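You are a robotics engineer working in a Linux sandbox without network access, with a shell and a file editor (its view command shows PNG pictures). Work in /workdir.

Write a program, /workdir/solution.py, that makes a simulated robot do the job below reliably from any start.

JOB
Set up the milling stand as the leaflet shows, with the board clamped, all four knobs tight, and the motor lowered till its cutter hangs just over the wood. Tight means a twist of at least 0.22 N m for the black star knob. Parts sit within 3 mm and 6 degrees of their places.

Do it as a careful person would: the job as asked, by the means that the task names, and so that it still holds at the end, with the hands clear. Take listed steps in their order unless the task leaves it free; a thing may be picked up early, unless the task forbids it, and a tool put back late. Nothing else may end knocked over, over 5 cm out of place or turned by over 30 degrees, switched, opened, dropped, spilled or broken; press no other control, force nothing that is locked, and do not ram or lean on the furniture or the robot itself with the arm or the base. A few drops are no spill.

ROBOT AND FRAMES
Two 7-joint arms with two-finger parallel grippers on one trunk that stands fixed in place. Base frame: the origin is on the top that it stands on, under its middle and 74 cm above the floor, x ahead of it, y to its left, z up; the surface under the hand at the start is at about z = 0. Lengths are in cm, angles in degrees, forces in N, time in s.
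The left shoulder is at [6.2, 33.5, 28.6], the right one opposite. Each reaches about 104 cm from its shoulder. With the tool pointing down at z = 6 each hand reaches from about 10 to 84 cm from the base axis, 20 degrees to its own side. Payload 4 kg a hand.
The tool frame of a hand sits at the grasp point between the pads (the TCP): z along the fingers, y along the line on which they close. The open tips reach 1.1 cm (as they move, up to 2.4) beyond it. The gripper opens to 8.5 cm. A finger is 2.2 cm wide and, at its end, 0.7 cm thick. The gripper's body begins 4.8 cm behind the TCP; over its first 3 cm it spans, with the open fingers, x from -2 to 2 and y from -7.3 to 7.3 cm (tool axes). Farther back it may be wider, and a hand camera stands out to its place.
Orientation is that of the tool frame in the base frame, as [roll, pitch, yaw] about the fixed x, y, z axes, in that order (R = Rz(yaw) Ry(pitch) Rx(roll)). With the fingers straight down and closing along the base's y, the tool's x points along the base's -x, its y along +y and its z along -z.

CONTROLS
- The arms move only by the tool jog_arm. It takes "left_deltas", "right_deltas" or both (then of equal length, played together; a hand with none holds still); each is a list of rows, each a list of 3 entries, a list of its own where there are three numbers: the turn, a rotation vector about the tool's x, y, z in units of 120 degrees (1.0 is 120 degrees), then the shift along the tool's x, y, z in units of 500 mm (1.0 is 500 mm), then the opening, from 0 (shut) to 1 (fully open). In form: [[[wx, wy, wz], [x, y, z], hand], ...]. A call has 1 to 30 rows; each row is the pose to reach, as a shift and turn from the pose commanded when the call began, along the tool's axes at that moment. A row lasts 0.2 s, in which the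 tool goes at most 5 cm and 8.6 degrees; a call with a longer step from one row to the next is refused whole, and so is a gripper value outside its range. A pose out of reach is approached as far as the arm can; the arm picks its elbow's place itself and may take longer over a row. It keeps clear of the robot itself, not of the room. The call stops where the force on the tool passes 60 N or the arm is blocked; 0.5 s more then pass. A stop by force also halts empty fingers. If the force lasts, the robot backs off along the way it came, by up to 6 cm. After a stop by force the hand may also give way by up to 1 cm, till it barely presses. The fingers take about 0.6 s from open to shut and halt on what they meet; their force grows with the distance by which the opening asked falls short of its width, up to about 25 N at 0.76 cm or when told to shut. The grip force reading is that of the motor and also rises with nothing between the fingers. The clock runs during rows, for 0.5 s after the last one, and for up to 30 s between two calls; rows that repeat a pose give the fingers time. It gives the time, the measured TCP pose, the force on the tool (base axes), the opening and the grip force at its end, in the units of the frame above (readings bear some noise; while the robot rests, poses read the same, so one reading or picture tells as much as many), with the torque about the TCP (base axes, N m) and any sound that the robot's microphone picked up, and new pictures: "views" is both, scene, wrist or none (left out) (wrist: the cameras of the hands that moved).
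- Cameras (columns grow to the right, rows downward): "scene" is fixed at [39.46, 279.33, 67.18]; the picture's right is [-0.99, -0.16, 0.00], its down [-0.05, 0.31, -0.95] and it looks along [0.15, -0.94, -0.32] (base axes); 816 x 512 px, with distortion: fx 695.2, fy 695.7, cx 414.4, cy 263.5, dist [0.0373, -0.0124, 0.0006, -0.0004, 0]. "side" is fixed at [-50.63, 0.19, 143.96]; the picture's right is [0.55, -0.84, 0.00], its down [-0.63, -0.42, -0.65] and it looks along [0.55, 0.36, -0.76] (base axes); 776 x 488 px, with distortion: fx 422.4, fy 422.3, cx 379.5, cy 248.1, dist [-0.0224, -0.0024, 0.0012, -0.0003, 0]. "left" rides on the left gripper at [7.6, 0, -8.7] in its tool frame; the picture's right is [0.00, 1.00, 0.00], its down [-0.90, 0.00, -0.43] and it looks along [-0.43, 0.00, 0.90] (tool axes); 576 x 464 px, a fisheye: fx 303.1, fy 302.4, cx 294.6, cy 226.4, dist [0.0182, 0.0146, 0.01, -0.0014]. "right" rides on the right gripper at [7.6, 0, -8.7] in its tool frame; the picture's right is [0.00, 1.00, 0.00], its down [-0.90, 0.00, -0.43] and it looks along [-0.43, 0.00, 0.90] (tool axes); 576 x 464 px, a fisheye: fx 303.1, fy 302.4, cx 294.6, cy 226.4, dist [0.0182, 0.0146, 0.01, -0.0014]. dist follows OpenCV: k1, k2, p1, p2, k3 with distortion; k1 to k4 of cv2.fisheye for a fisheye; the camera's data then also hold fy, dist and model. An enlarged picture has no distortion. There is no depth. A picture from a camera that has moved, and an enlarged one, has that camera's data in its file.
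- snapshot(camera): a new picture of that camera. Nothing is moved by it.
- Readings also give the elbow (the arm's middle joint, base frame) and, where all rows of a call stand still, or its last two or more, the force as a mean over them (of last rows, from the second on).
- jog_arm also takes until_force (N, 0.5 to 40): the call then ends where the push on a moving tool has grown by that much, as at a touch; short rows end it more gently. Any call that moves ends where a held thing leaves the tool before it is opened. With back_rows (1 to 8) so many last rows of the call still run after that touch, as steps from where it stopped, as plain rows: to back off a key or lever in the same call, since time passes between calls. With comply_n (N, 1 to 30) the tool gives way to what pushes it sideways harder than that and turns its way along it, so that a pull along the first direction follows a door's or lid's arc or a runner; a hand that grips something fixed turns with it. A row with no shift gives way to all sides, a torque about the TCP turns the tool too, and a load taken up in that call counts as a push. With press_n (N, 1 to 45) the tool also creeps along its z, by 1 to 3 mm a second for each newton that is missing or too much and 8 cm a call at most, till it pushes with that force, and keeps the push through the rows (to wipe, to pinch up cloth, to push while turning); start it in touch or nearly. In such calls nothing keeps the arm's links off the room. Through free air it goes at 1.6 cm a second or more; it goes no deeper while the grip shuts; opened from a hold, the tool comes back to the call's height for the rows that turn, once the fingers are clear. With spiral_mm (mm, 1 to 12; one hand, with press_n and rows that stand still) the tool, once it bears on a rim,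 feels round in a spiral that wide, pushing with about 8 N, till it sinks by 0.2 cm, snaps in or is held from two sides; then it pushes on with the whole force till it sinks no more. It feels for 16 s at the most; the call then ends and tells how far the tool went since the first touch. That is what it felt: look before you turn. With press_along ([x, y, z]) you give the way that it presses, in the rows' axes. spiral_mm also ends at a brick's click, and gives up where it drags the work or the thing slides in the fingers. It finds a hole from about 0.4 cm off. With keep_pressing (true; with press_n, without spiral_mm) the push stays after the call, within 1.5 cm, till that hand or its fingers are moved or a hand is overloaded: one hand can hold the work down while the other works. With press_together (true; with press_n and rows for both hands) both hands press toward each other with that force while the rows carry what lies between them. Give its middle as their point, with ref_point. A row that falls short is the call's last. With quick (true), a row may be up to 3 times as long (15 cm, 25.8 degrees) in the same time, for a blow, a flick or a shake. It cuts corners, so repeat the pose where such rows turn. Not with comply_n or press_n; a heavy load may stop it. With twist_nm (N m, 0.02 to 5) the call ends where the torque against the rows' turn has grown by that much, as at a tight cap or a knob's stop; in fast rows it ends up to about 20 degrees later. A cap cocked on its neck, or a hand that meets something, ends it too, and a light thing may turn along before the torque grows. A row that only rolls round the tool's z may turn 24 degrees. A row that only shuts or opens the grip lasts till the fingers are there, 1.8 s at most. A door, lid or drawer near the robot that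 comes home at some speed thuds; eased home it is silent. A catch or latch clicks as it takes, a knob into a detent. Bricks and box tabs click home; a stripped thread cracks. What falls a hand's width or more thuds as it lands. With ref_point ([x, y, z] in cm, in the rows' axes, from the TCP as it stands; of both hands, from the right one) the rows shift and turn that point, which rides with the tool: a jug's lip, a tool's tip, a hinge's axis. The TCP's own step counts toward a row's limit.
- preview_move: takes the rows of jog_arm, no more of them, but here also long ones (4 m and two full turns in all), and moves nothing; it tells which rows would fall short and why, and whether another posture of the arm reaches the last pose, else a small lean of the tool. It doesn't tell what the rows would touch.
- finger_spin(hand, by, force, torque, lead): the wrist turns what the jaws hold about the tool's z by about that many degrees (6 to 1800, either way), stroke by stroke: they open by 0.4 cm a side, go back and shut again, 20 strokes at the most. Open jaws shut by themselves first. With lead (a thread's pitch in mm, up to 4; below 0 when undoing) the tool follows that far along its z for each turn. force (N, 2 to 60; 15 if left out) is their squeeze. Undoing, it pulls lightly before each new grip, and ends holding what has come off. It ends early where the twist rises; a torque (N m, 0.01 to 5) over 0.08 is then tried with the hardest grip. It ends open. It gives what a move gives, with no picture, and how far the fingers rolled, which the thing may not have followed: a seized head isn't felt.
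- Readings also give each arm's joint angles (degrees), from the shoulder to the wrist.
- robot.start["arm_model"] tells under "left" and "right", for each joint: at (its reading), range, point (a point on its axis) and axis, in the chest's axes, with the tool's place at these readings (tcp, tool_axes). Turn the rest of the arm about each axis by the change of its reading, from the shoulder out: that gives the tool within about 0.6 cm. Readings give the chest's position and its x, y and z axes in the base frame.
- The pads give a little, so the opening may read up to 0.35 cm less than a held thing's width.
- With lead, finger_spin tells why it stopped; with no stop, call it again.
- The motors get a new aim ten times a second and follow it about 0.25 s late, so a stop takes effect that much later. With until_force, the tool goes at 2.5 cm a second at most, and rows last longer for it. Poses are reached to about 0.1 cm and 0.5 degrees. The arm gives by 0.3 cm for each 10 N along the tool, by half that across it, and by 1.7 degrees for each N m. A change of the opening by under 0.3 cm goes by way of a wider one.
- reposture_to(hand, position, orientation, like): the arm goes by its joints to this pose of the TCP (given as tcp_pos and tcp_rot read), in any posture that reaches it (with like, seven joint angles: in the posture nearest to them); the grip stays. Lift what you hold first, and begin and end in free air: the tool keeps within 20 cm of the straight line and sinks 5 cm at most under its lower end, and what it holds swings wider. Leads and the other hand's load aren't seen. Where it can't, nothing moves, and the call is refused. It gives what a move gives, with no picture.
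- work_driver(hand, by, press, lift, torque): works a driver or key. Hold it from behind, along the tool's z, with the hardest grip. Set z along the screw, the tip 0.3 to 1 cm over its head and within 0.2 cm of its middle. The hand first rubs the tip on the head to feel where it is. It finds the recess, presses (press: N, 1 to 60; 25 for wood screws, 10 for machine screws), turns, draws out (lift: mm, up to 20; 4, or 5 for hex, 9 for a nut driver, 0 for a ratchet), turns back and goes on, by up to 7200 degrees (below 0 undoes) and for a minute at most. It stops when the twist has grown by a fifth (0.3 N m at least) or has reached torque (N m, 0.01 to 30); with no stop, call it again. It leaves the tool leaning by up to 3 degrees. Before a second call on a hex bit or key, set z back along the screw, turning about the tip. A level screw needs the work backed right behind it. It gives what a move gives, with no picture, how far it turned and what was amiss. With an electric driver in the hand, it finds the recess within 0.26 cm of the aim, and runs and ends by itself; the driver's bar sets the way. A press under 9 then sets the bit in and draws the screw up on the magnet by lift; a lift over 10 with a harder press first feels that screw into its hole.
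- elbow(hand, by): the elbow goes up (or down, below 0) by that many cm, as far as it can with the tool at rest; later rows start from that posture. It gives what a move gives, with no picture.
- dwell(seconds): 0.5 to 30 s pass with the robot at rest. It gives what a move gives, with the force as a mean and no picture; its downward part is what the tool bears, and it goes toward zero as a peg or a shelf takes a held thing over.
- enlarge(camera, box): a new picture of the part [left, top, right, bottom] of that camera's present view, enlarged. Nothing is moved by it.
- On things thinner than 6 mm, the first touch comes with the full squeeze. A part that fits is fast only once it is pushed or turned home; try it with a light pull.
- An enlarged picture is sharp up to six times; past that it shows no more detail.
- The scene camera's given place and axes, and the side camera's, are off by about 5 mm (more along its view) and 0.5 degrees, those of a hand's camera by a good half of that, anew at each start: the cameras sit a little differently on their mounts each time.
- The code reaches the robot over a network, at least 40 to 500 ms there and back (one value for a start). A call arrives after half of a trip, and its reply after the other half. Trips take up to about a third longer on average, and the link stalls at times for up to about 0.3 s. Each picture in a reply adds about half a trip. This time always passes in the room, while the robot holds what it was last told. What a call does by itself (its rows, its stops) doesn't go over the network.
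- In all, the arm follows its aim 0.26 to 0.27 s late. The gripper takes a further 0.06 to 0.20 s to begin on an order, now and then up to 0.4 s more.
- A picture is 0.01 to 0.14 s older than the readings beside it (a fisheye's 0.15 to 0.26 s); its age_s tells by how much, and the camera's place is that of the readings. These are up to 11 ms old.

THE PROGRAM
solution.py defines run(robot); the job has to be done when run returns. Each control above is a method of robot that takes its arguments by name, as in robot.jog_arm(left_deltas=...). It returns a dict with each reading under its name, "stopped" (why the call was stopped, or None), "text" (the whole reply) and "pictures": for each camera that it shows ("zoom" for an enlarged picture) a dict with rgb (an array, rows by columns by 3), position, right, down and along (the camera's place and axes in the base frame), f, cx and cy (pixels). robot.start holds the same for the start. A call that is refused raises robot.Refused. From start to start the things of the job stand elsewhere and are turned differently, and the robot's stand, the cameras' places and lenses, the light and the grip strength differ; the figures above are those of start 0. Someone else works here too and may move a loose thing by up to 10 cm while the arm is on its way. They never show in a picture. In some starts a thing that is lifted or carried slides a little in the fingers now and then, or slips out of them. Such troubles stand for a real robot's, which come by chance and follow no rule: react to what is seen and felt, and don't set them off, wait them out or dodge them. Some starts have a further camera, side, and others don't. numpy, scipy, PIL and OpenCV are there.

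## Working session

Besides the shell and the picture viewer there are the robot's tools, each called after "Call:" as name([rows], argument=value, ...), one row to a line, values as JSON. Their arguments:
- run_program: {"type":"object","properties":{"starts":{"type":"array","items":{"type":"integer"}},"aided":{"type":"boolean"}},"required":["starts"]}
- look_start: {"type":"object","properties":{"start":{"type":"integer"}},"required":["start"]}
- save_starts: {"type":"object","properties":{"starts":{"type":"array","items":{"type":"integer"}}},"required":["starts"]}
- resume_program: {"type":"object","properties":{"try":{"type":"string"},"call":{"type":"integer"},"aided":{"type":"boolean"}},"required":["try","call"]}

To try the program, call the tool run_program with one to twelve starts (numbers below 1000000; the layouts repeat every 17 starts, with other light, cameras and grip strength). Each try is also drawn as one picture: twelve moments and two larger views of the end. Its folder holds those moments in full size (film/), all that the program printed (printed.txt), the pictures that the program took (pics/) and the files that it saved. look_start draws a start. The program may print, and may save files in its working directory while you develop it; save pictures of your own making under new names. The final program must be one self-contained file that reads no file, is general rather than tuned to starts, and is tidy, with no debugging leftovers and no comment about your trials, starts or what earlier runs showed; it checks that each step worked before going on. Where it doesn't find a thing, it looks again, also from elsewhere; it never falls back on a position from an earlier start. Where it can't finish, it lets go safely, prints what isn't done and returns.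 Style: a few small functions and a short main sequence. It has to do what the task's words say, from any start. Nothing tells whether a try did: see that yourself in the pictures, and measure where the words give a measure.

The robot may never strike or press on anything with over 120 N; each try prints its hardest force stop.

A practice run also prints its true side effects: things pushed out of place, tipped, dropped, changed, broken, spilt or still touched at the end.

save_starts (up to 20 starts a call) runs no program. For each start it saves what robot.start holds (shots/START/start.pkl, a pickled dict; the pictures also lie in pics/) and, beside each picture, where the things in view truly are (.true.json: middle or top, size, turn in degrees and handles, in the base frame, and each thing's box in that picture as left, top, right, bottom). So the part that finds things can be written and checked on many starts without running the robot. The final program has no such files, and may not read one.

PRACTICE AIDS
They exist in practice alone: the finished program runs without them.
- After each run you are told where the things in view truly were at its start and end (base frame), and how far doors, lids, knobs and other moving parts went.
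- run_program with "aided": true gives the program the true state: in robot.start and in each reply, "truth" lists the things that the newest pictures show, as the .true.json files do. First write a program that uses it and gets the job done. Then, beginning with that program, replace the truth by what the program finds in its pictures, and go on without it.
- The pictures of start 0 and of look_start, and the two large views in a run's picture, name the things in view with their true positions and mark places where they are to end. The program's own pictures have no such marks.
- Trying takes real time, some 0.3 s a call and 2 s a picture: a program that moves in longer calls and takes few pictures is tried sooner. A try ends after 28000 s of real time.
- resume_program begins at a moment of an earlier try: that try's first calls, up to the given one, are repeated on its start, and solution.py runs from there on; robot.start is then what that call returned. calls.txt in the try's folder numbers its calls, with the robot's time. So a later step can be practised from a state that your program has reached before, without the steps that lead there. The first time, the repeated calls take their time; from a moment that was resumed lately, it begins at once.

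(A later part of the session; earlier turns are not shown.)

View /workdir/pics/starts0.jpg

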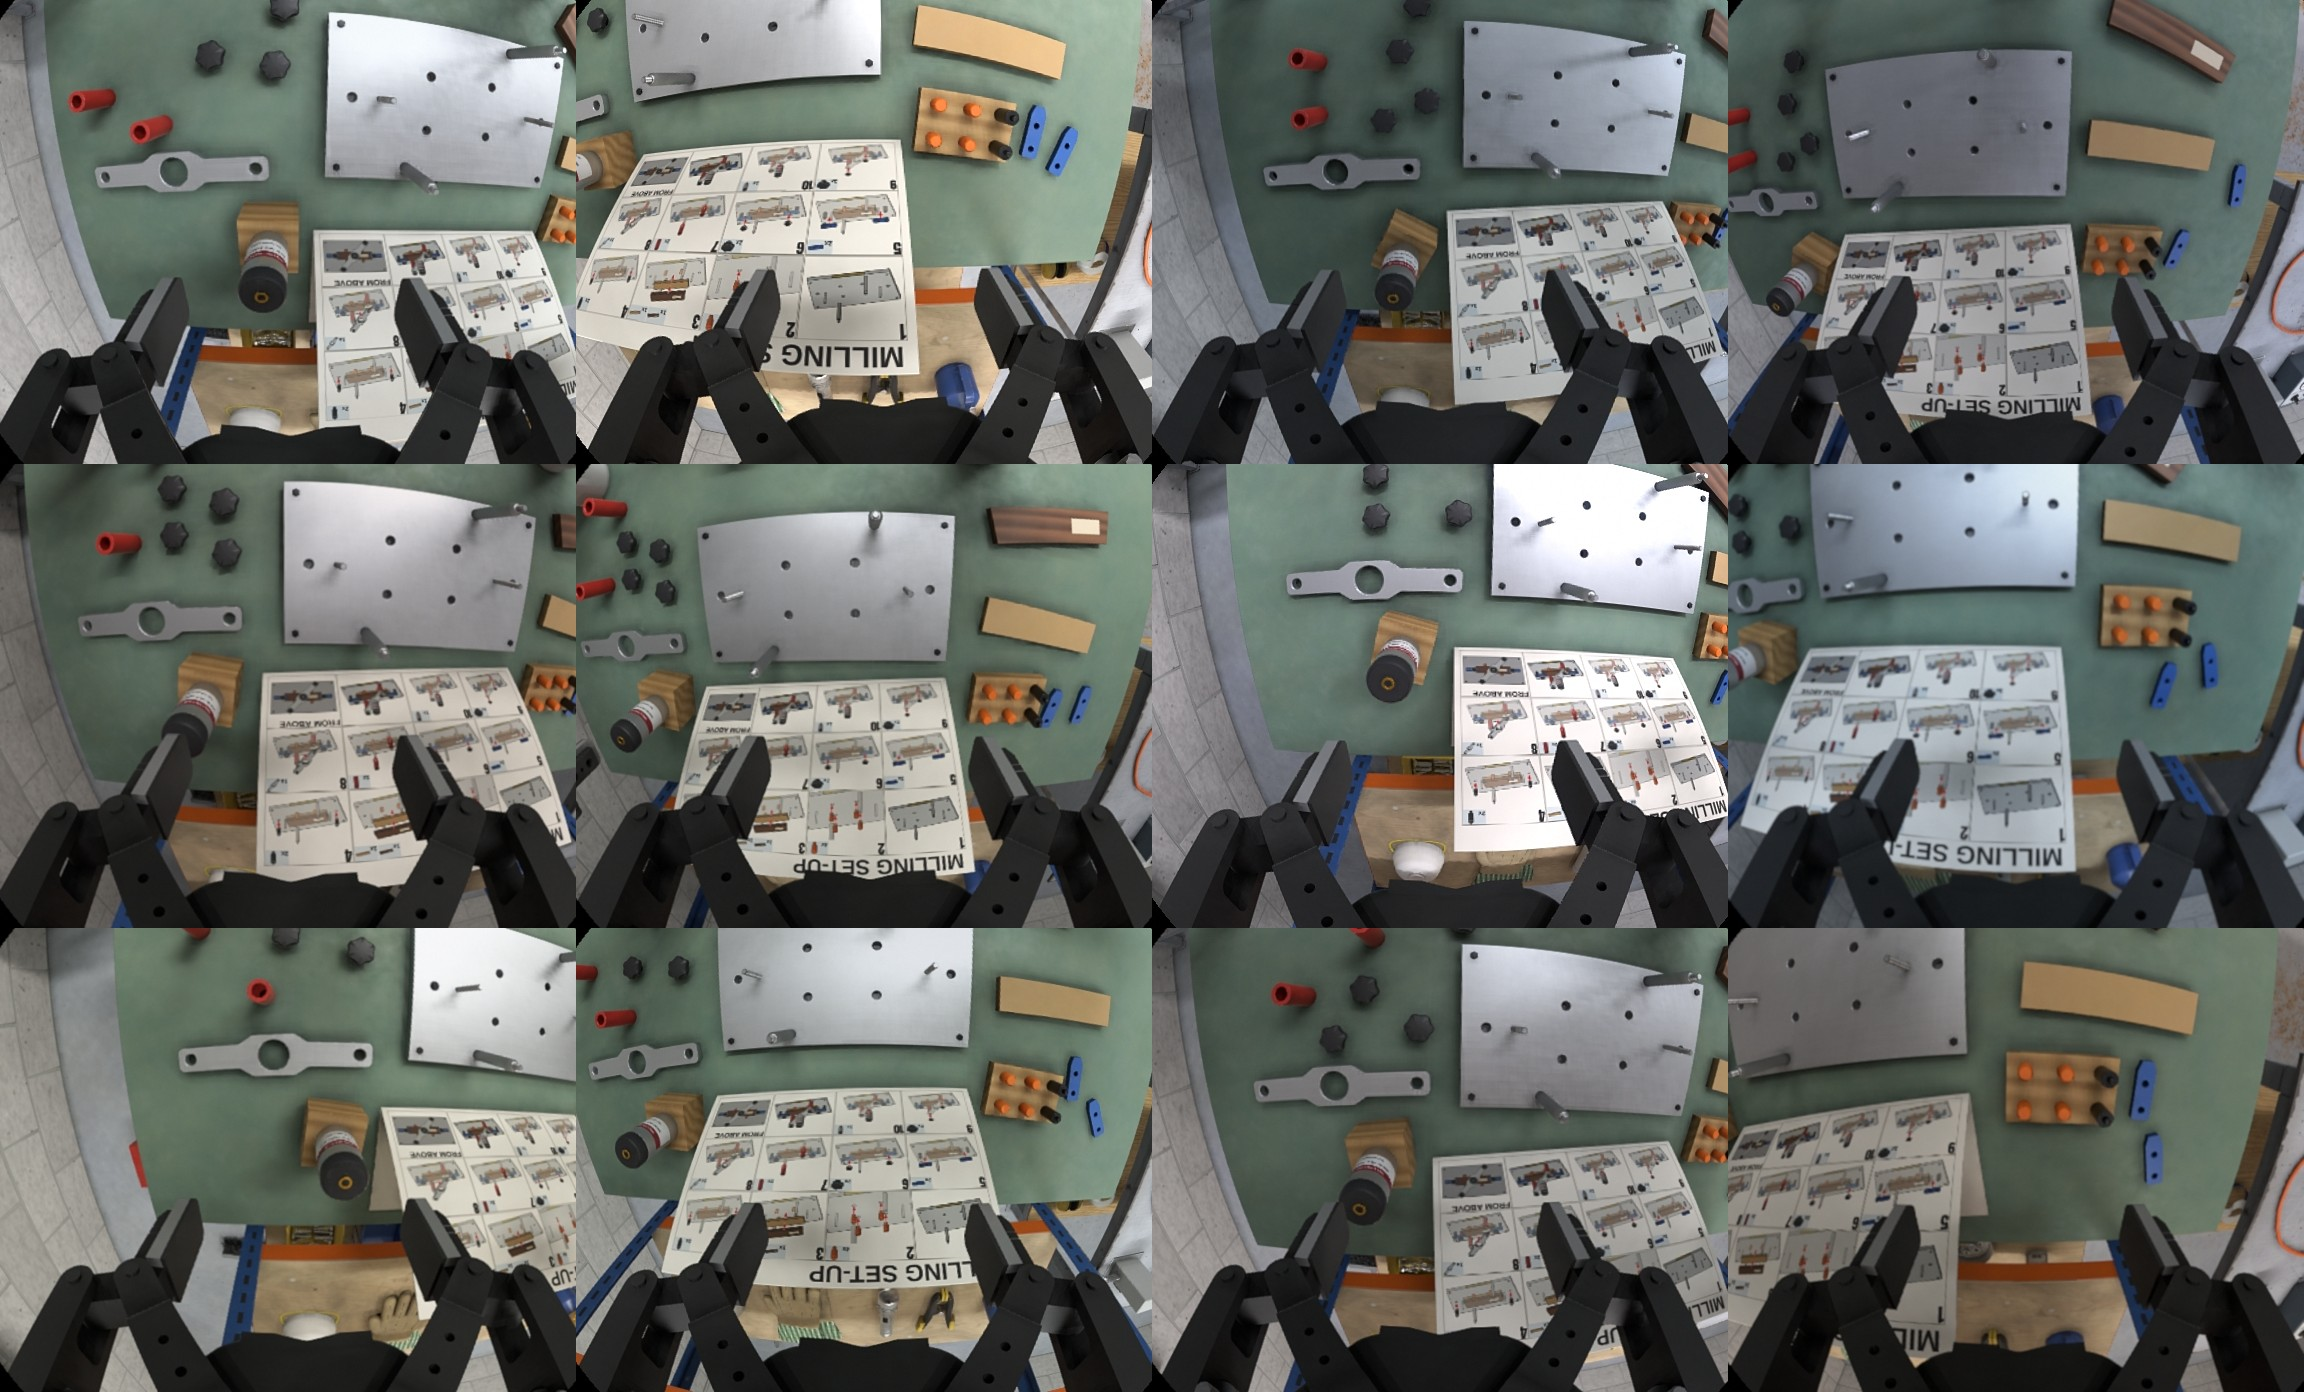

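View /workdir/pics/starts1.jpg

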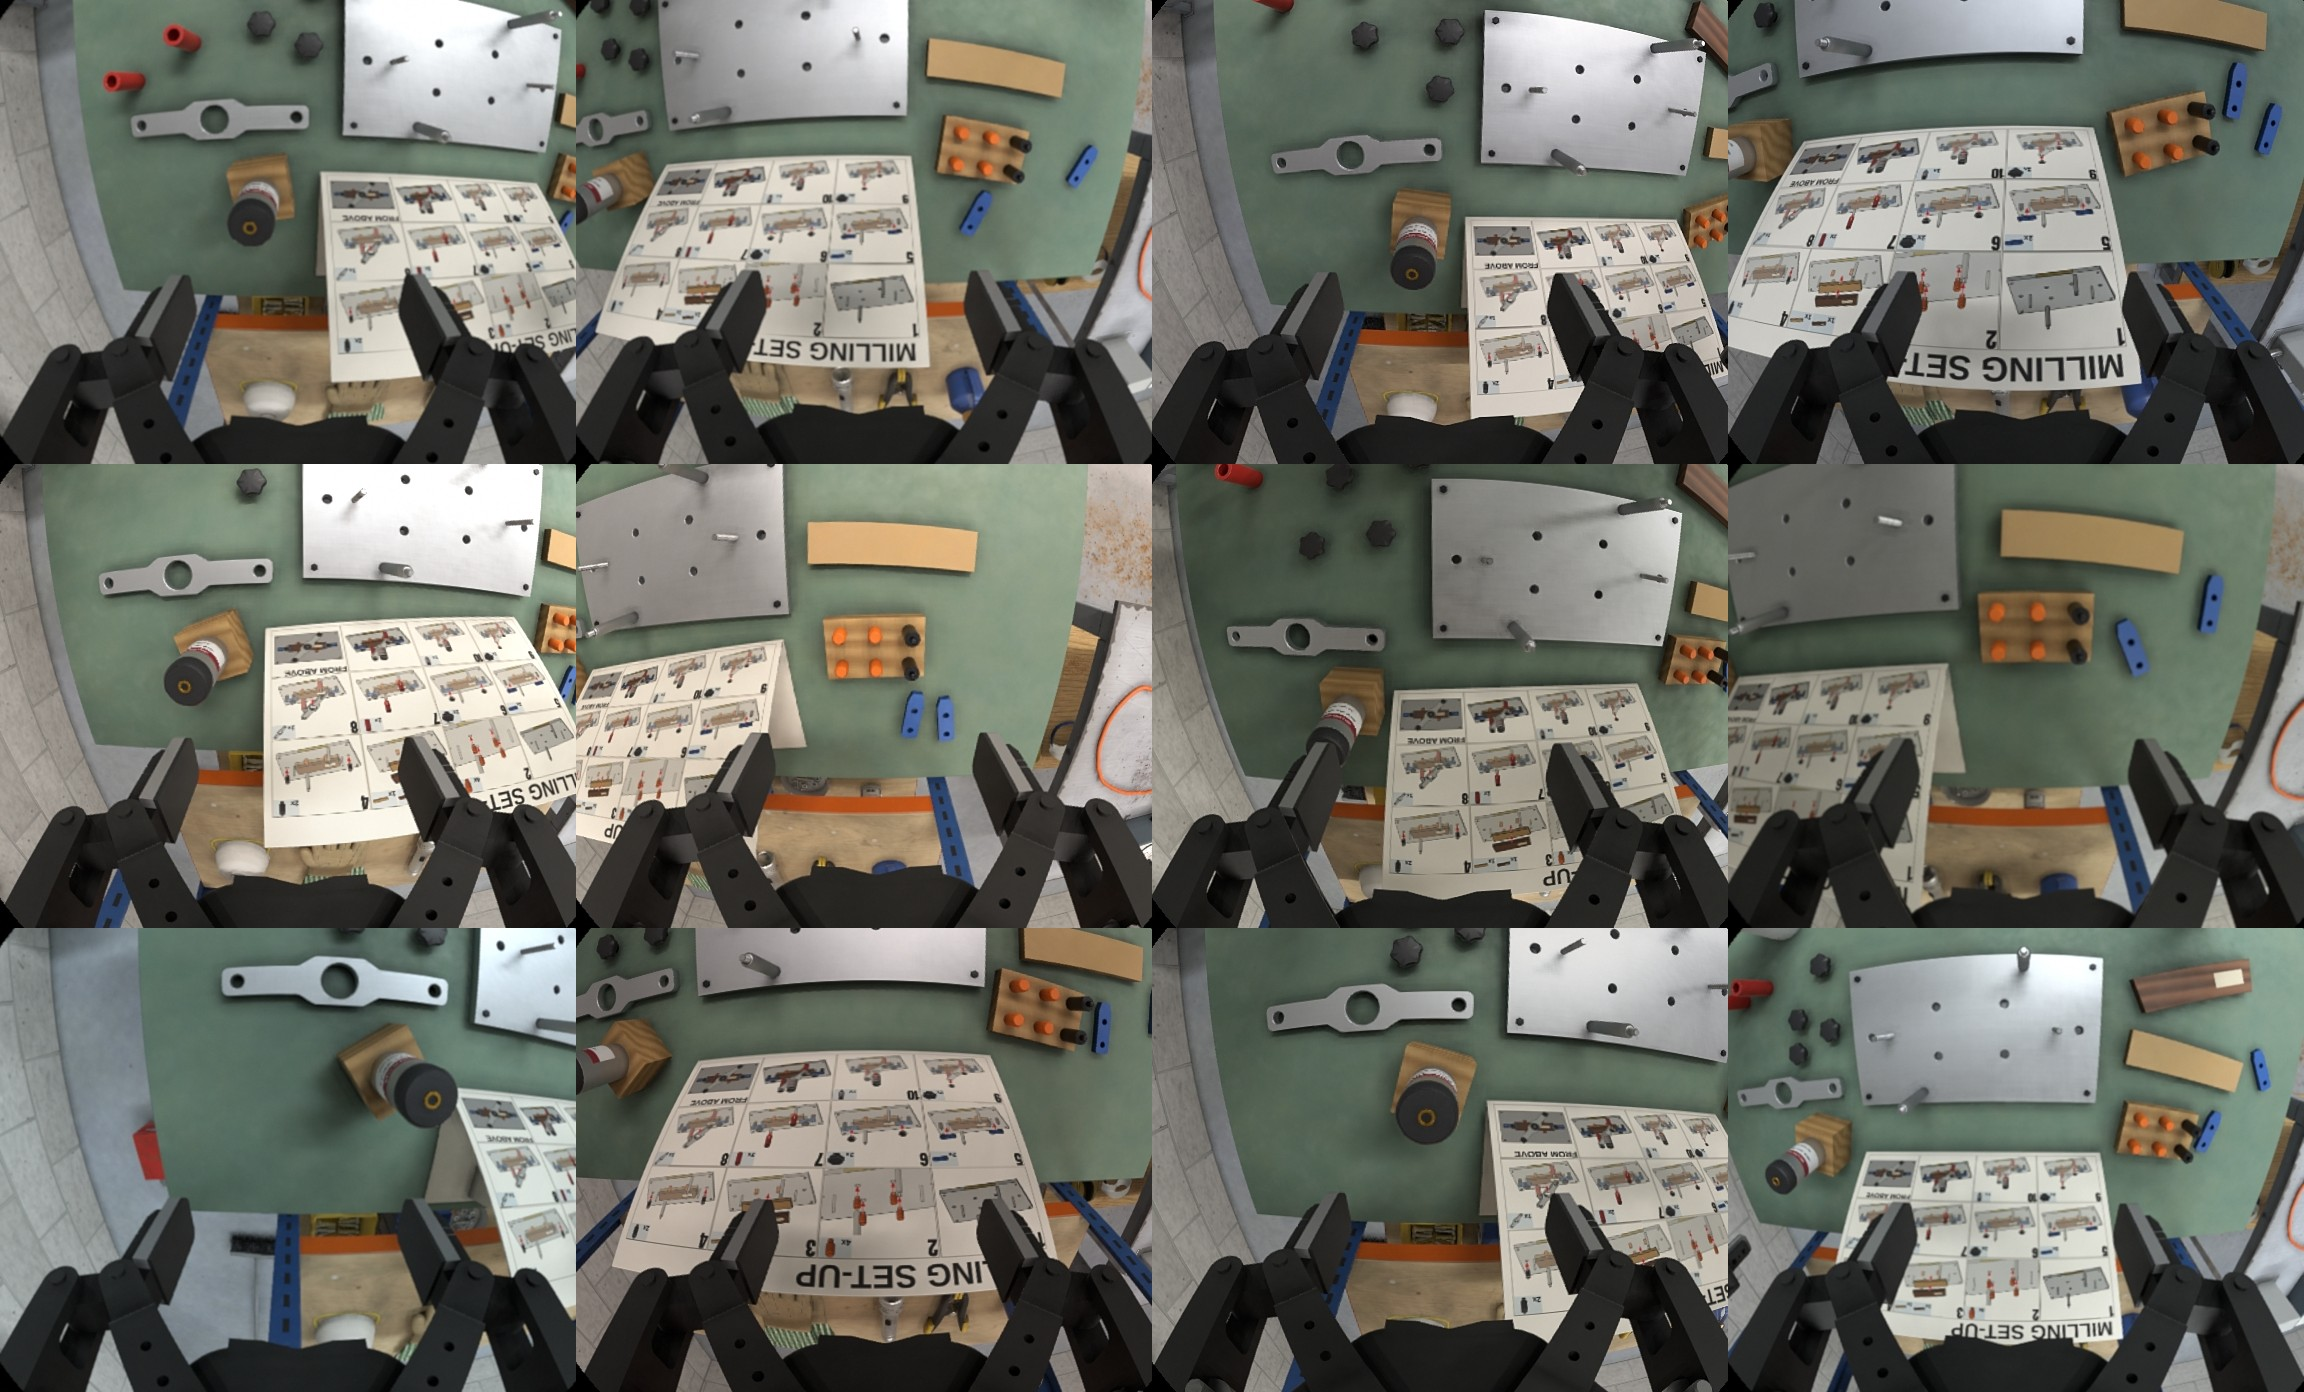

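View /workdir/pics/starts2.jpg

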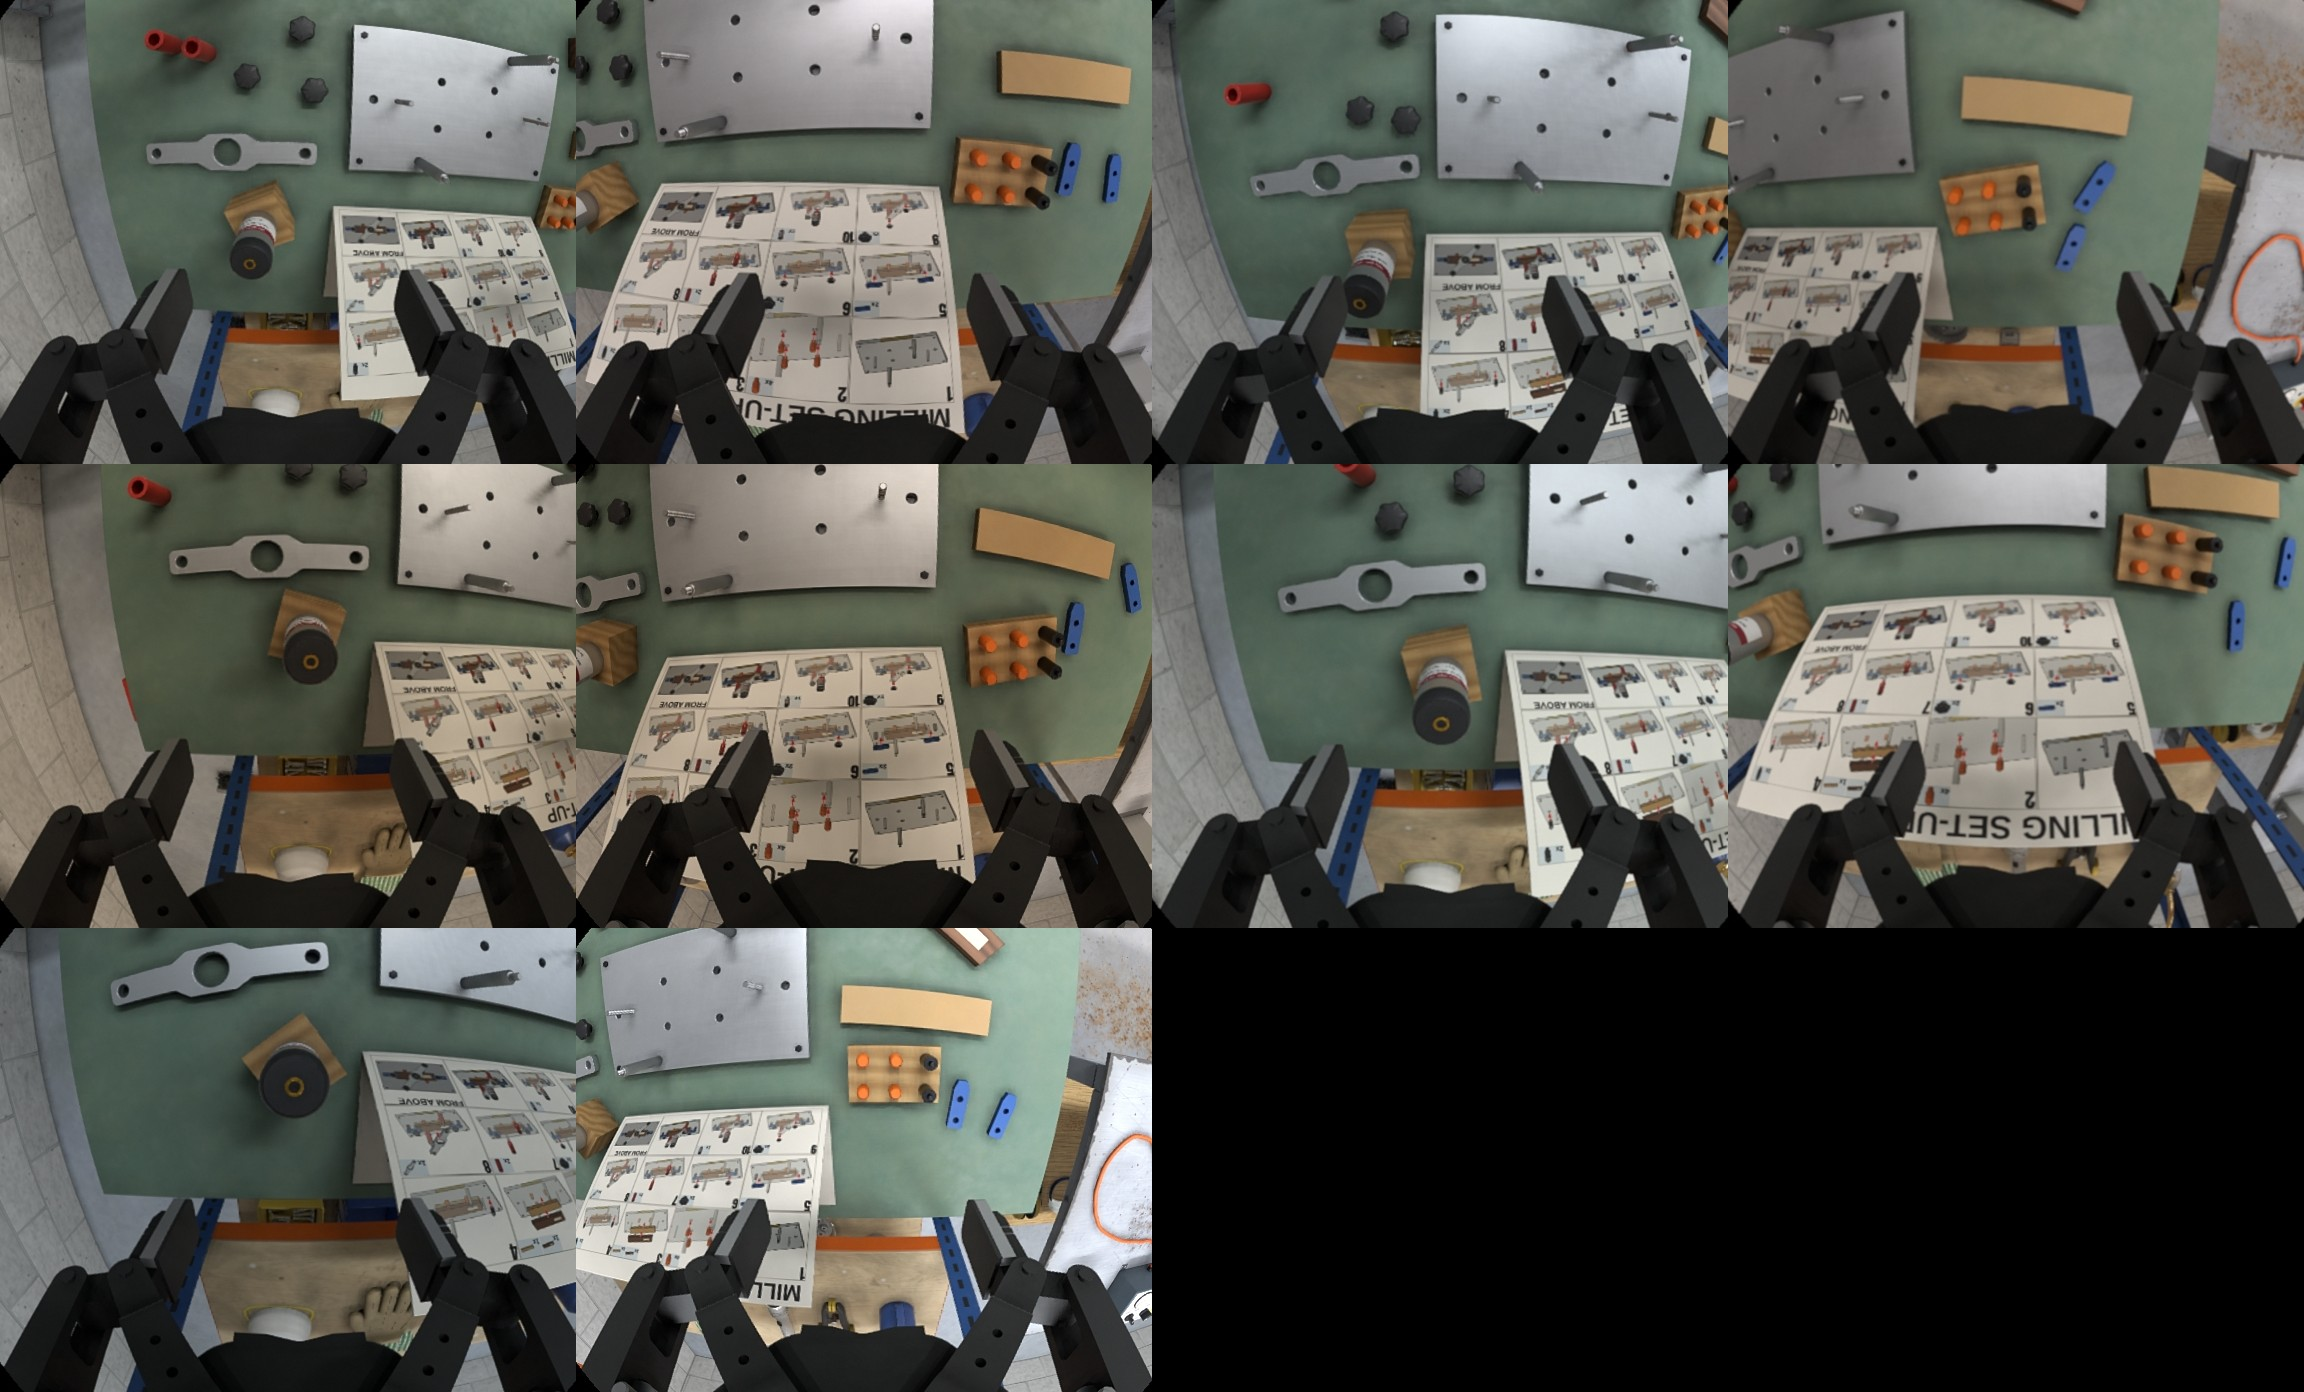

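```bash
cd /workdir; mkdir -p dev; cat > solution.py <<'EOF'
import numpy as np
from scipy.spatial.transform import Rotation as Rot
from PIL import Image

class H:
    def __init__(s, robot, name):
        s.r=robot; s.n=name
        s.p=np.array(robot.start[name+'_tcp_pos'],float)
        s.R=Rot.from_euler('xyz',robot.start[name+'_tcp_rot'],degrees=True)
        s.g=1.0
    def go(s,p,R=None,g=None,views='none',**kw):
        p=np.array(p,float); R=s.R if R is None else R; g=s.g if g is None else g
        d=s.R.inv().apply(p-s.p); w=(s.R.inv()*R).as_rotvec(degrees=True)
        n=int(max(1,np.ceil(np.linalg.norm(d)/4),np.ceil(np.linalg.norm(w)/8)))
        rows=[[list(w*(i+1)/n/120),list(d*(i+1)/n/50),g] for i in range(n)]
        rows.append(rows[-1])
        out=s.r.jog_arm(**{s.n+'_deltas':rows},views=views,**kw)
        s.p,s.R,s.g=p,R,g
        print(out['text'])
        return out
def down(yaw=0,pitch=0):
    return Rot.from_euler('z',yaw,degrees=True)*Rot.from_euler('y',pitch,degrees=True)*Rot.from_euler('xyz',[180,0,180],degrees=True)
def run(robot):
    L=H(robot,'left'); R=H(robot,'right')
    R.go([35,-20,33],down())
    o=L.go([40,20,30],down(0,-25),views='wrist')
    print({k:(v if not isinstance(v,dict) else list(v)) for k,v in o.items() if k!='text'})
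    z=robot.enlarge(camera='left',box=[100,30,480,300]); print(z['text']); print({k:(v.shape if k=='rgb' else v) for k,v in z['pictures']['zoom'].items()})
    for r in range(3):
        for c in range(3):
            robot.enlarge(camera='left',box=[120+c*115,40+r*80,120+c*115+130,40+r*80+100])
EOF
```

```text
(no output)
```

Call:
run_program(starts=[0])

```text
start 0: the program ran to its end; ended at 6 s after 12 calls; force stops 0; side effects: none; picture: runs/002_start0/film.png
truly, at the start (base frame, cm): orange stop peg middle [45.2, 46.3, 3.1], turned -95.0 degrees; orange stop peg middle [49.8, 45.9, 3.1], turned -95.0 degrees; orange stop peg middle [45.6, 50.9, 3.1], turned -95.0 degrees; orange stop peg middle [50.2, 50.4, 3.1], turned -95.0 degrees; pale packing board middle [35.8, 54.4, 0.9], turned -96.0 degrees; dark hardwood board middle [18.7, 47.8, 1.0], turned -129.0 degrees; black heel post middle [46.0, 55.4, 4.1], turned -95.0 degrees; blue strap clamp middle [48.2, 62.0, 0.6], turned -8.0 degrees; red depth sleeve middle [33.8, -21.8, 3.9], turned -107.0 degrees; black heel post middle [50.6, 55.0, 4.1], turned -95.0 degrees; blue strap clamp middle [50.6, 68.0, 0.6], turned -20.0 degrees; red depth sleeve middle [28.9, -30.8, 3.9], turned -95.0 degrees; motor bridge middle [40.6, -20.5, 0.8], turned -89.0 degrees; milling motor middle [49.9, -6.5, 9.4], turned -90.0 degrees; black star knob middle [9.9, 3.1, 1.2], turned 90.0 degrees; black star knob middle [18.7, -4.5, 1.2], turned 121.0 degrees
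truly, at the end (base frame, cm): orange stop peg middle [45.2, 46.3, 3.1], turned -95.0 degrees; orange stop peg middle [49.8, 45.9, 3.1], turned -95.0 degrees; orange stop peg middle [45.6, 50.9, 3.1], turned -95.0 degrees; orange stop peg middle [50.2, 50.4, 3.1], turned -95.0 degrees; pale packing board middle [35.8, 54.4, 0.9], turned -96.0 degrees; dark hardwood board middle [18.7, 47.8, 1.0], turned -129.0 degrees; black heel post middle [46.0, 55.4, 4.1], turned -95.0 degrees; blue strap clamp middle [48.2, 62.0, 0.6], turned -8.0 degrees; red depth sleeve middle [33.8, -21.8, 3.9], turned -107.0 degrees; black heel post middle [50.6, 55.0, 4.1], turned -95.0 degrees; blue strap clamp middle [50.6, 68.0, 0.6], turned -20.0 degrees; red depth sleeve middle [28.9, -30.8, 3.9], turned -95.0 degrees; motor bridge middle [40.6, -20.5, 0.8], turned -89.0 degrees; milling motor middle [49.9, -6.5, 9.4], turned -90.0 degrees; black star knob middle [9.9, 3.1, 1.2], turned 90.0 degrees; black star knob middle [18.7, -4.5, 1.2], turned 121.0 degrees
_force: [-0.1, -0.5, 0.1]
left_moment: [-0.01, 0.01, -0.05]
left_opening: 8.51
left_grasp_force: 0.0
left_joint angles: [19.9, 22.1, 40.2, 77.8, -14.1, 85.1, -160.7]
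left_elbow: [21.7, 28.24, 67.26]
right_tcp_pos: [34.85, -19.85, 33.08]
right_tcp_rot: [179.9, 0.0, 180.0]
right_force: [0.2, -0.7, -0.8]
right_moment: [0.02, -0.02, 0.02]
right_opening: 8.54
right_grasp_force: 0.1
right_joint angles: [24.3, 1.3, 0.2, 100.9, -0.1, 77.8, 155.9]
right_elbow: [6.95, -33.15, 70.7]
right joints allow a turn about the tool's z of: [330.0, -20.0]
chest position: [-0.01, -0.0, 28.6]
chest axes: [[1.0, -0.0001, 0.0], [0.0001, 1.0, 0.0], [0.0, 0.0, 1.0]]
time: 4.8
left_tcp_pos: [39.93, 19.9, 30.0]
left_tcp_rot: [-179.9, 25.1, -179.8]
left_force: [-0.1, 1.3, -0.8]
left_moment: [-0.01, -0.02, -0.03]
left_opening: 8.51
left_grasp_force: 0.1
left_joint angles: [118.4, 30.9, 123.3, 120.5, -33.4, 54.7, -162.7]
left_elbow: [-3.23, 12.86, 64.57]
right_tcp_pos: [34.84, -19.79, 33.08]
right_tcp_rot: [180.0, 0.0, 180.0]
right_force: [0.5, 0.0, -0.2]
right_moment: [0.01, -0.01, 0.02]
right_opening: 8.54
right_grasp_force: 0.2
right_joint angles: [24.4, 1.3, 0.1, 100.8, 0.0, 77.9, 155.7]
right_elbow: [6.95, -33.15, 70.7]
left joints allow a turn about the tool's z of: [360.0, -50.0]
chest position: [-0.01, -0.0, 28.6]
chest axes: [[1.0, 0.0, 0.0], [0.0, 1.0, 0.0], [0.0, 0.0, 1.0]]
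{'stopped': None, 'time': 4.8, 'left_tcp_pos': [39.93, 19.9, 30.0], 'left_tcp_rot': [-179.9, 25.1, -179.8], 'left_force': [-0.1, 1.3, -0.8], 'left_moment': [-0.01, -0.02, -0.03], 'left_opening': 8.51, 'left_grasp_force': 0.1, 'left_joint angles': [118.4, 30.9, 123.3, 120.5, -33.4, 54.7, -162.7], 'left_elbow': [-3.23, 12.86, 64.57], 'right_tcp_pos': [34.84, -19.79, 33.08], 'right_tcp_rot': [180.0, 0.0, 180.0], 'right_force': [0.5, 0.0, -0.2], 'right_moment': [0.01, -0.01, 0.02], 'right_opening': 8.54, 'right_grasp_force': 0.2, 'right_joint angles': [24.4, 1.3, 0.1, 100.8, 0.0, 77.9, 155.7], 'right_elbow': [6.95, -33.15, 70.7], "left joints allow a turn about the tool's z of": [360.0, -50.0], 'chest position': [-0.01, -0.0, 28.6], 'chest axes': [[1.0, 0.0, 0.0], [0.0, 1.0, 0.0], [0.0, 0.0, 1.0]], 'pictures': ['left']}
1.13 times; it has an f, cx and cy of its own
{'position': array([29.39, 19.91, 34.64]), 'right': array([-0.0033,  1.    , -0.0016]), 'down': array([0.636 , 0.0033, 0.7717]), 'along': array([ 0.7717,  0.0015, -0.636 ]), 'f': 343.4, 'cx': 297.0, 'cy': 389.1, 'age_s': 0.199, 'rgb': (576, 576, 3)}
```

```bash
cd /workdir; ls -R runs/002_start0 | head -60; cat runs/002_start0/calls.txt; grep -v '^\(left\|right\|chest\|time\)' runs/002_start0/printed.txt | cut -c1-300 | head -20; python3 -c "
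from PIL import Image
import glob
fs=sorted(glob.glob('runs/002_start0/pics/*zoom*.png'))
print(fs)
ims=[Image.open(f) for f in fs[1:]]
print([i.size for i in ims])
W=max(i.size[0] for i in ims);H=max(i.size[1] for i in ims)
o=Image.new('RGB',(W*3,H*3))
for k,i in enumerate(ims): o.paste(i,((k%3)*W,(k//3)*H))
o.rotate(180).save('pics/leaf.png')
"
```

```text
runs/002_start0:
calls.txt
film
film.png
pics
printed.txt
solution.py

runs/002_start0/film:
00_0s.png
01_0s.png
02_0s.png
03_5s.png
04_5s.png
05_5s.png
06_5s.png
07_5s.png
08_5s.png
09_6s.png
10_6s.png
11_6s.png

runs/002_start0/pics:
000_left.json
000_left.png
000_right.json
000_right.png
000_scene.json
000_scene.png
000_side.json
000_side.png
002_left.json
002_left.png
003_zoom.json
003_zoom.png
004_zoom.json
004_zoom.png
006_zoom.json
006_zoom.png
007_zoom.json
007_zoom.png
008_zoom.json
008_zoom.png
009_zoom.json
009_zoom.png
010_zoom.json
010_zoom.png
011_zoom.json
011_zoom.png
012_zoom.json
012_zoom.png
013_zoom.json
013_zoom.png
1 1.9 s jog_arm
2 4.8 s jog_arm
3 5.0 s enlarge
4 5.1 s enlarge
5 5.2 s enlarge
6 5.3 s enlarge
7 5.4 s enlarge
8 5.5 s enlarge
9 5.6 s enlarge
10 5.7 s enlarge
11 5.8 s enlarge
12 5.9 s enlarge
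{'stopped': None, 'time': 4.8, 'left_tcp_pos': [39.93, 19.9, 30.0], 'left_tcp_rot': [-179.9, 25.1, -179.8], 'left_force': [-0.1, 1.3, -0.8], 'left_moment': [-0.01, -0.02, -0.03], 'left_opening': 8.51, 'left_grasp_force': 0.1, 'left_joint angles': [118.4, 30.9, 123.3, 120.5, -33.4, 54.7, -162.7], 'le
1.13 times; it has an f, cx and cy of its own
{'position': array([29.39, 19.91, 34.64]), 'right': array([-0.0033,  1.    , -0.0016]), 'down': array([0.636 , 0.0033, 0.7717]), 'along': array([ 0.7717,  0.0015, -0.636 ]), 'f': 343.4, 'cx': 297.0, 'cy': 389.1, 'age_s': 0.199, 'rgb': (576, 576, 3)}
['runs/002_start0/pics/003_zoom.png', 'runs/002_start0/pics/004_zoom.png', 'runs/002_start0/pics/006_zoom.png', 'runs/002_start0/pics/007_zoom.png', 'runs/002_start0/pics/008_zoom.png', 'runs/002_start0/pics/009_zoom.png', 'runs/002_start0/pics/010_zoom.png', 'runs/002_start0/pics/011_zoom.png', 'runs/002_start0/pics/012_zoom.png', 'runs/002_start0/pics/013_zoom.png']
[(576, 576), (576, 576), (576, 576), (576, 576), (576, 576), (576, 576), (576, 576), (576, 576), (576, 576)]
```

View /workdir/pics/leaf.png

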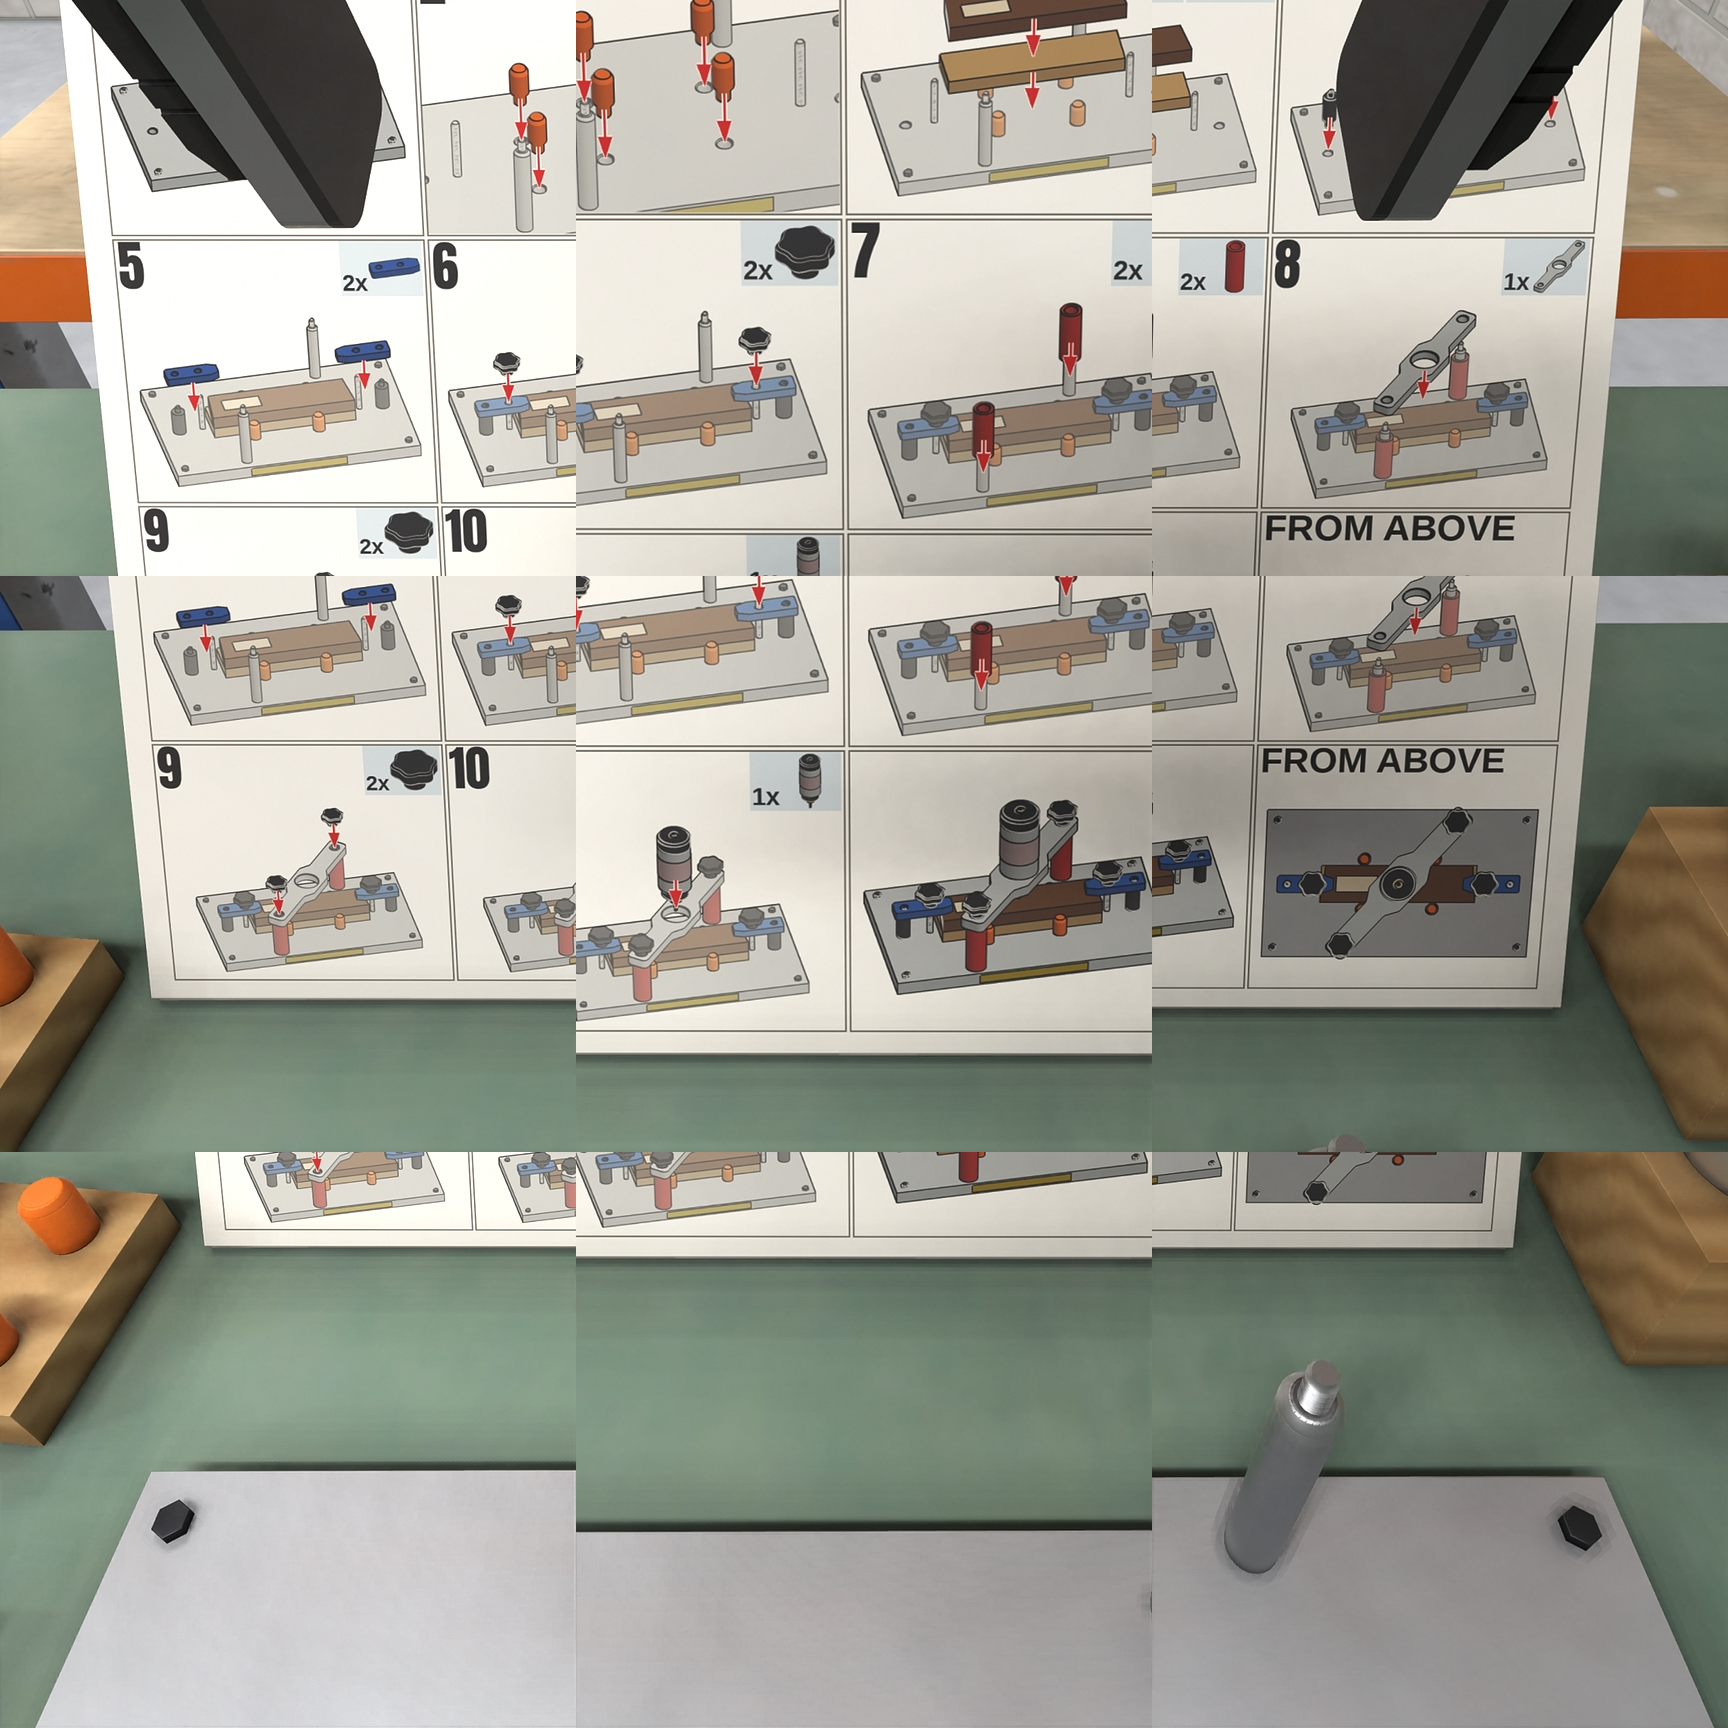

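```bash
cd /workdir; cat > dev/lib0.py <<'EOF'
import numpy as np, cv2
from scipy.spatial.transform import Rotation as Rot
from PIL import Image
import pickle

class H:
    def __init__(s, robot, name):
        s.r=robot; s.n=name
        s.p=np.array(robot.start[name+'_tcp_pos'],float)
        s.R=Rot.from_euler('xyz',robot.start[name+'_tcp_rot'],degrees=True)
        s.g=1.0
    def go(s,p,R=None,g=None,views='none',**kw):
        p=np.array(p,float); R=s.R if R is None else R; g=s.g if g is None else g
        d=s.R.inv().apply(p-s.p); w=(s.R.inv()*R).as_rotvec(degrees=True)
        n=int(max(1,np.ceil(np.linalg.norm(d)/4),np.ceil(np.linalg.norm(w)/8)))
        rows=[[list(w*(i+1)/n/120),list(d*(i+1)/n/50),g] for i in range(n)]
        rows+= [rows[-1]]*3
        out=s.r.jog_arm(**{s.n+'_deltas':rows},views=views,**kw)
        s.p,s.R,s.g=p,R,g
        n=s.n
        print(n,'cmd',p,'got',out[n+'_tcp_pos'],out[n+'_tcp_rot'],out[n+'_joint angles'],out[n+'_force'],out['stopped'])
        s.last=out
        return out
    def zoom(s,P,half,name=None):
        c=s.last['pictures'][s.n]
        u=proj(c,np.array(P,float))
        z=s.r.enlarge(camera=s.n,box=[int(u[0]-half),int(u[1]-half),int(u[0]-half)+2*half,int(u[1]-half)+2*half])
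        if name:
            Image.fromarray(z['pictures']['zoom']['rgb']).save(name+'.png'); pickle.dump(z['pictures']['zoom'],open(name+'.pkl','wb'))
        return z['pictures']['zoom']
def proj(c,P):
    d=P-c['position']; x,y,z=d@c['right'],d@c['down'],d@c['along']
    if c.get('model')=='fisheye':
        r=np.hypot(x,y); t=np.arctan2(r,z); k=c['dist']
        td=t*(1+k[0]*t**2+k[1]*t**4+k[2]*t**6+k[3]*t**8)
        return np.stack([c['cx']+c['f']*td*x/r,c['cy']+c['fy']*td*y/r],-1)
    return np.stack([c['cx']+c['f']*x/z,c['cy']+c['f']*y/z],-1)
def down(yaw=0,pitch=0):
    return Rot.from_euler('z',yaw,degrees=True)*Rot.from_euler('y',pitch,degrees=True)*Rot.from_euler('xyz',[180,0,180],degrees=True)
EOF
cat dev/lib0.py > solution.py; cat >> solution.py <<'EOF'
def run(robot):
    L=H(robot,'left'); R=H(robot,'right')
    R.go([35,-25,33],down())
    o=L.go([38,20,32],down(0,-55),views='wrist')
    c=o['pictures']['left']
    for r,(x,z) in enumerate([(55,20),(52,12),(49.5,5)]):
        for k,y in enumerate([33,24,15,6]):
            L.zoom([x,y,z],50,f'leaf{r}{k}')
    L.go([36,45,28],down(0,0))
    o=L.go([38,52,14],down(0,-15),views='wrist')
    L.zoom([47.5,50,3],80,'rack'); L.zoom([46,55.4,5],40,'post'); L.zoom([45.2,46.3,4],40,'peg'); L.zoom([48.2,62,1],50,'strap')
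    o=L.go([55,64,12],down(0,0),views='wrist')
    L.zoom([48.2,62,1],70,'strap2'); L.zoom([47.5,50,3],90,'rack2')
    L.go([40,55,25],down(0,0))
    o=L.go([27,50,22],down(0,0),views='wrist')
    L.zoom([18.7,47.8,2],130,'dark'); L.zoom([35.8,54.4,2],130,'pale')
    o=R.go([42,-20,16],down(0,0),views='wrist')
    R.zoom([40.6,-20.5,1.6],60,'bridge_c');R.zoom([40.6,-9,1.6],40,'bridge_l');R.zoom([40.6,-32,1.6],40,'bridge_r');R.zoom([33.8,-21.8,5],60,'sleeve')
    R.go([30,-10,25],down(0,0))
    o=R.go([28,-6.5,18],down(0,-45),views='wrist')
    R.zoom([49.9,-6.5,9],100,'motor')
    o=R.go([20,-10,12],down(0,0),views='wrist')
    R.zoom([18.7,-4.5,2],50,'knob');R.zoom([25,-12,2],80,'knob2')
    R.go([30,-20,25],down(0,0))
    L.go([35,20,28],down(0,0))
    o=L.go([36,20,25],down(0,0),views='wrist')
    for i,y in enumerate([33,20,7]):
        for j,x in enumerate([22,35]):
            L.zoom([x,y,2],70,f'plate{j}{i}')
EOF
```

```text
(no output)
```

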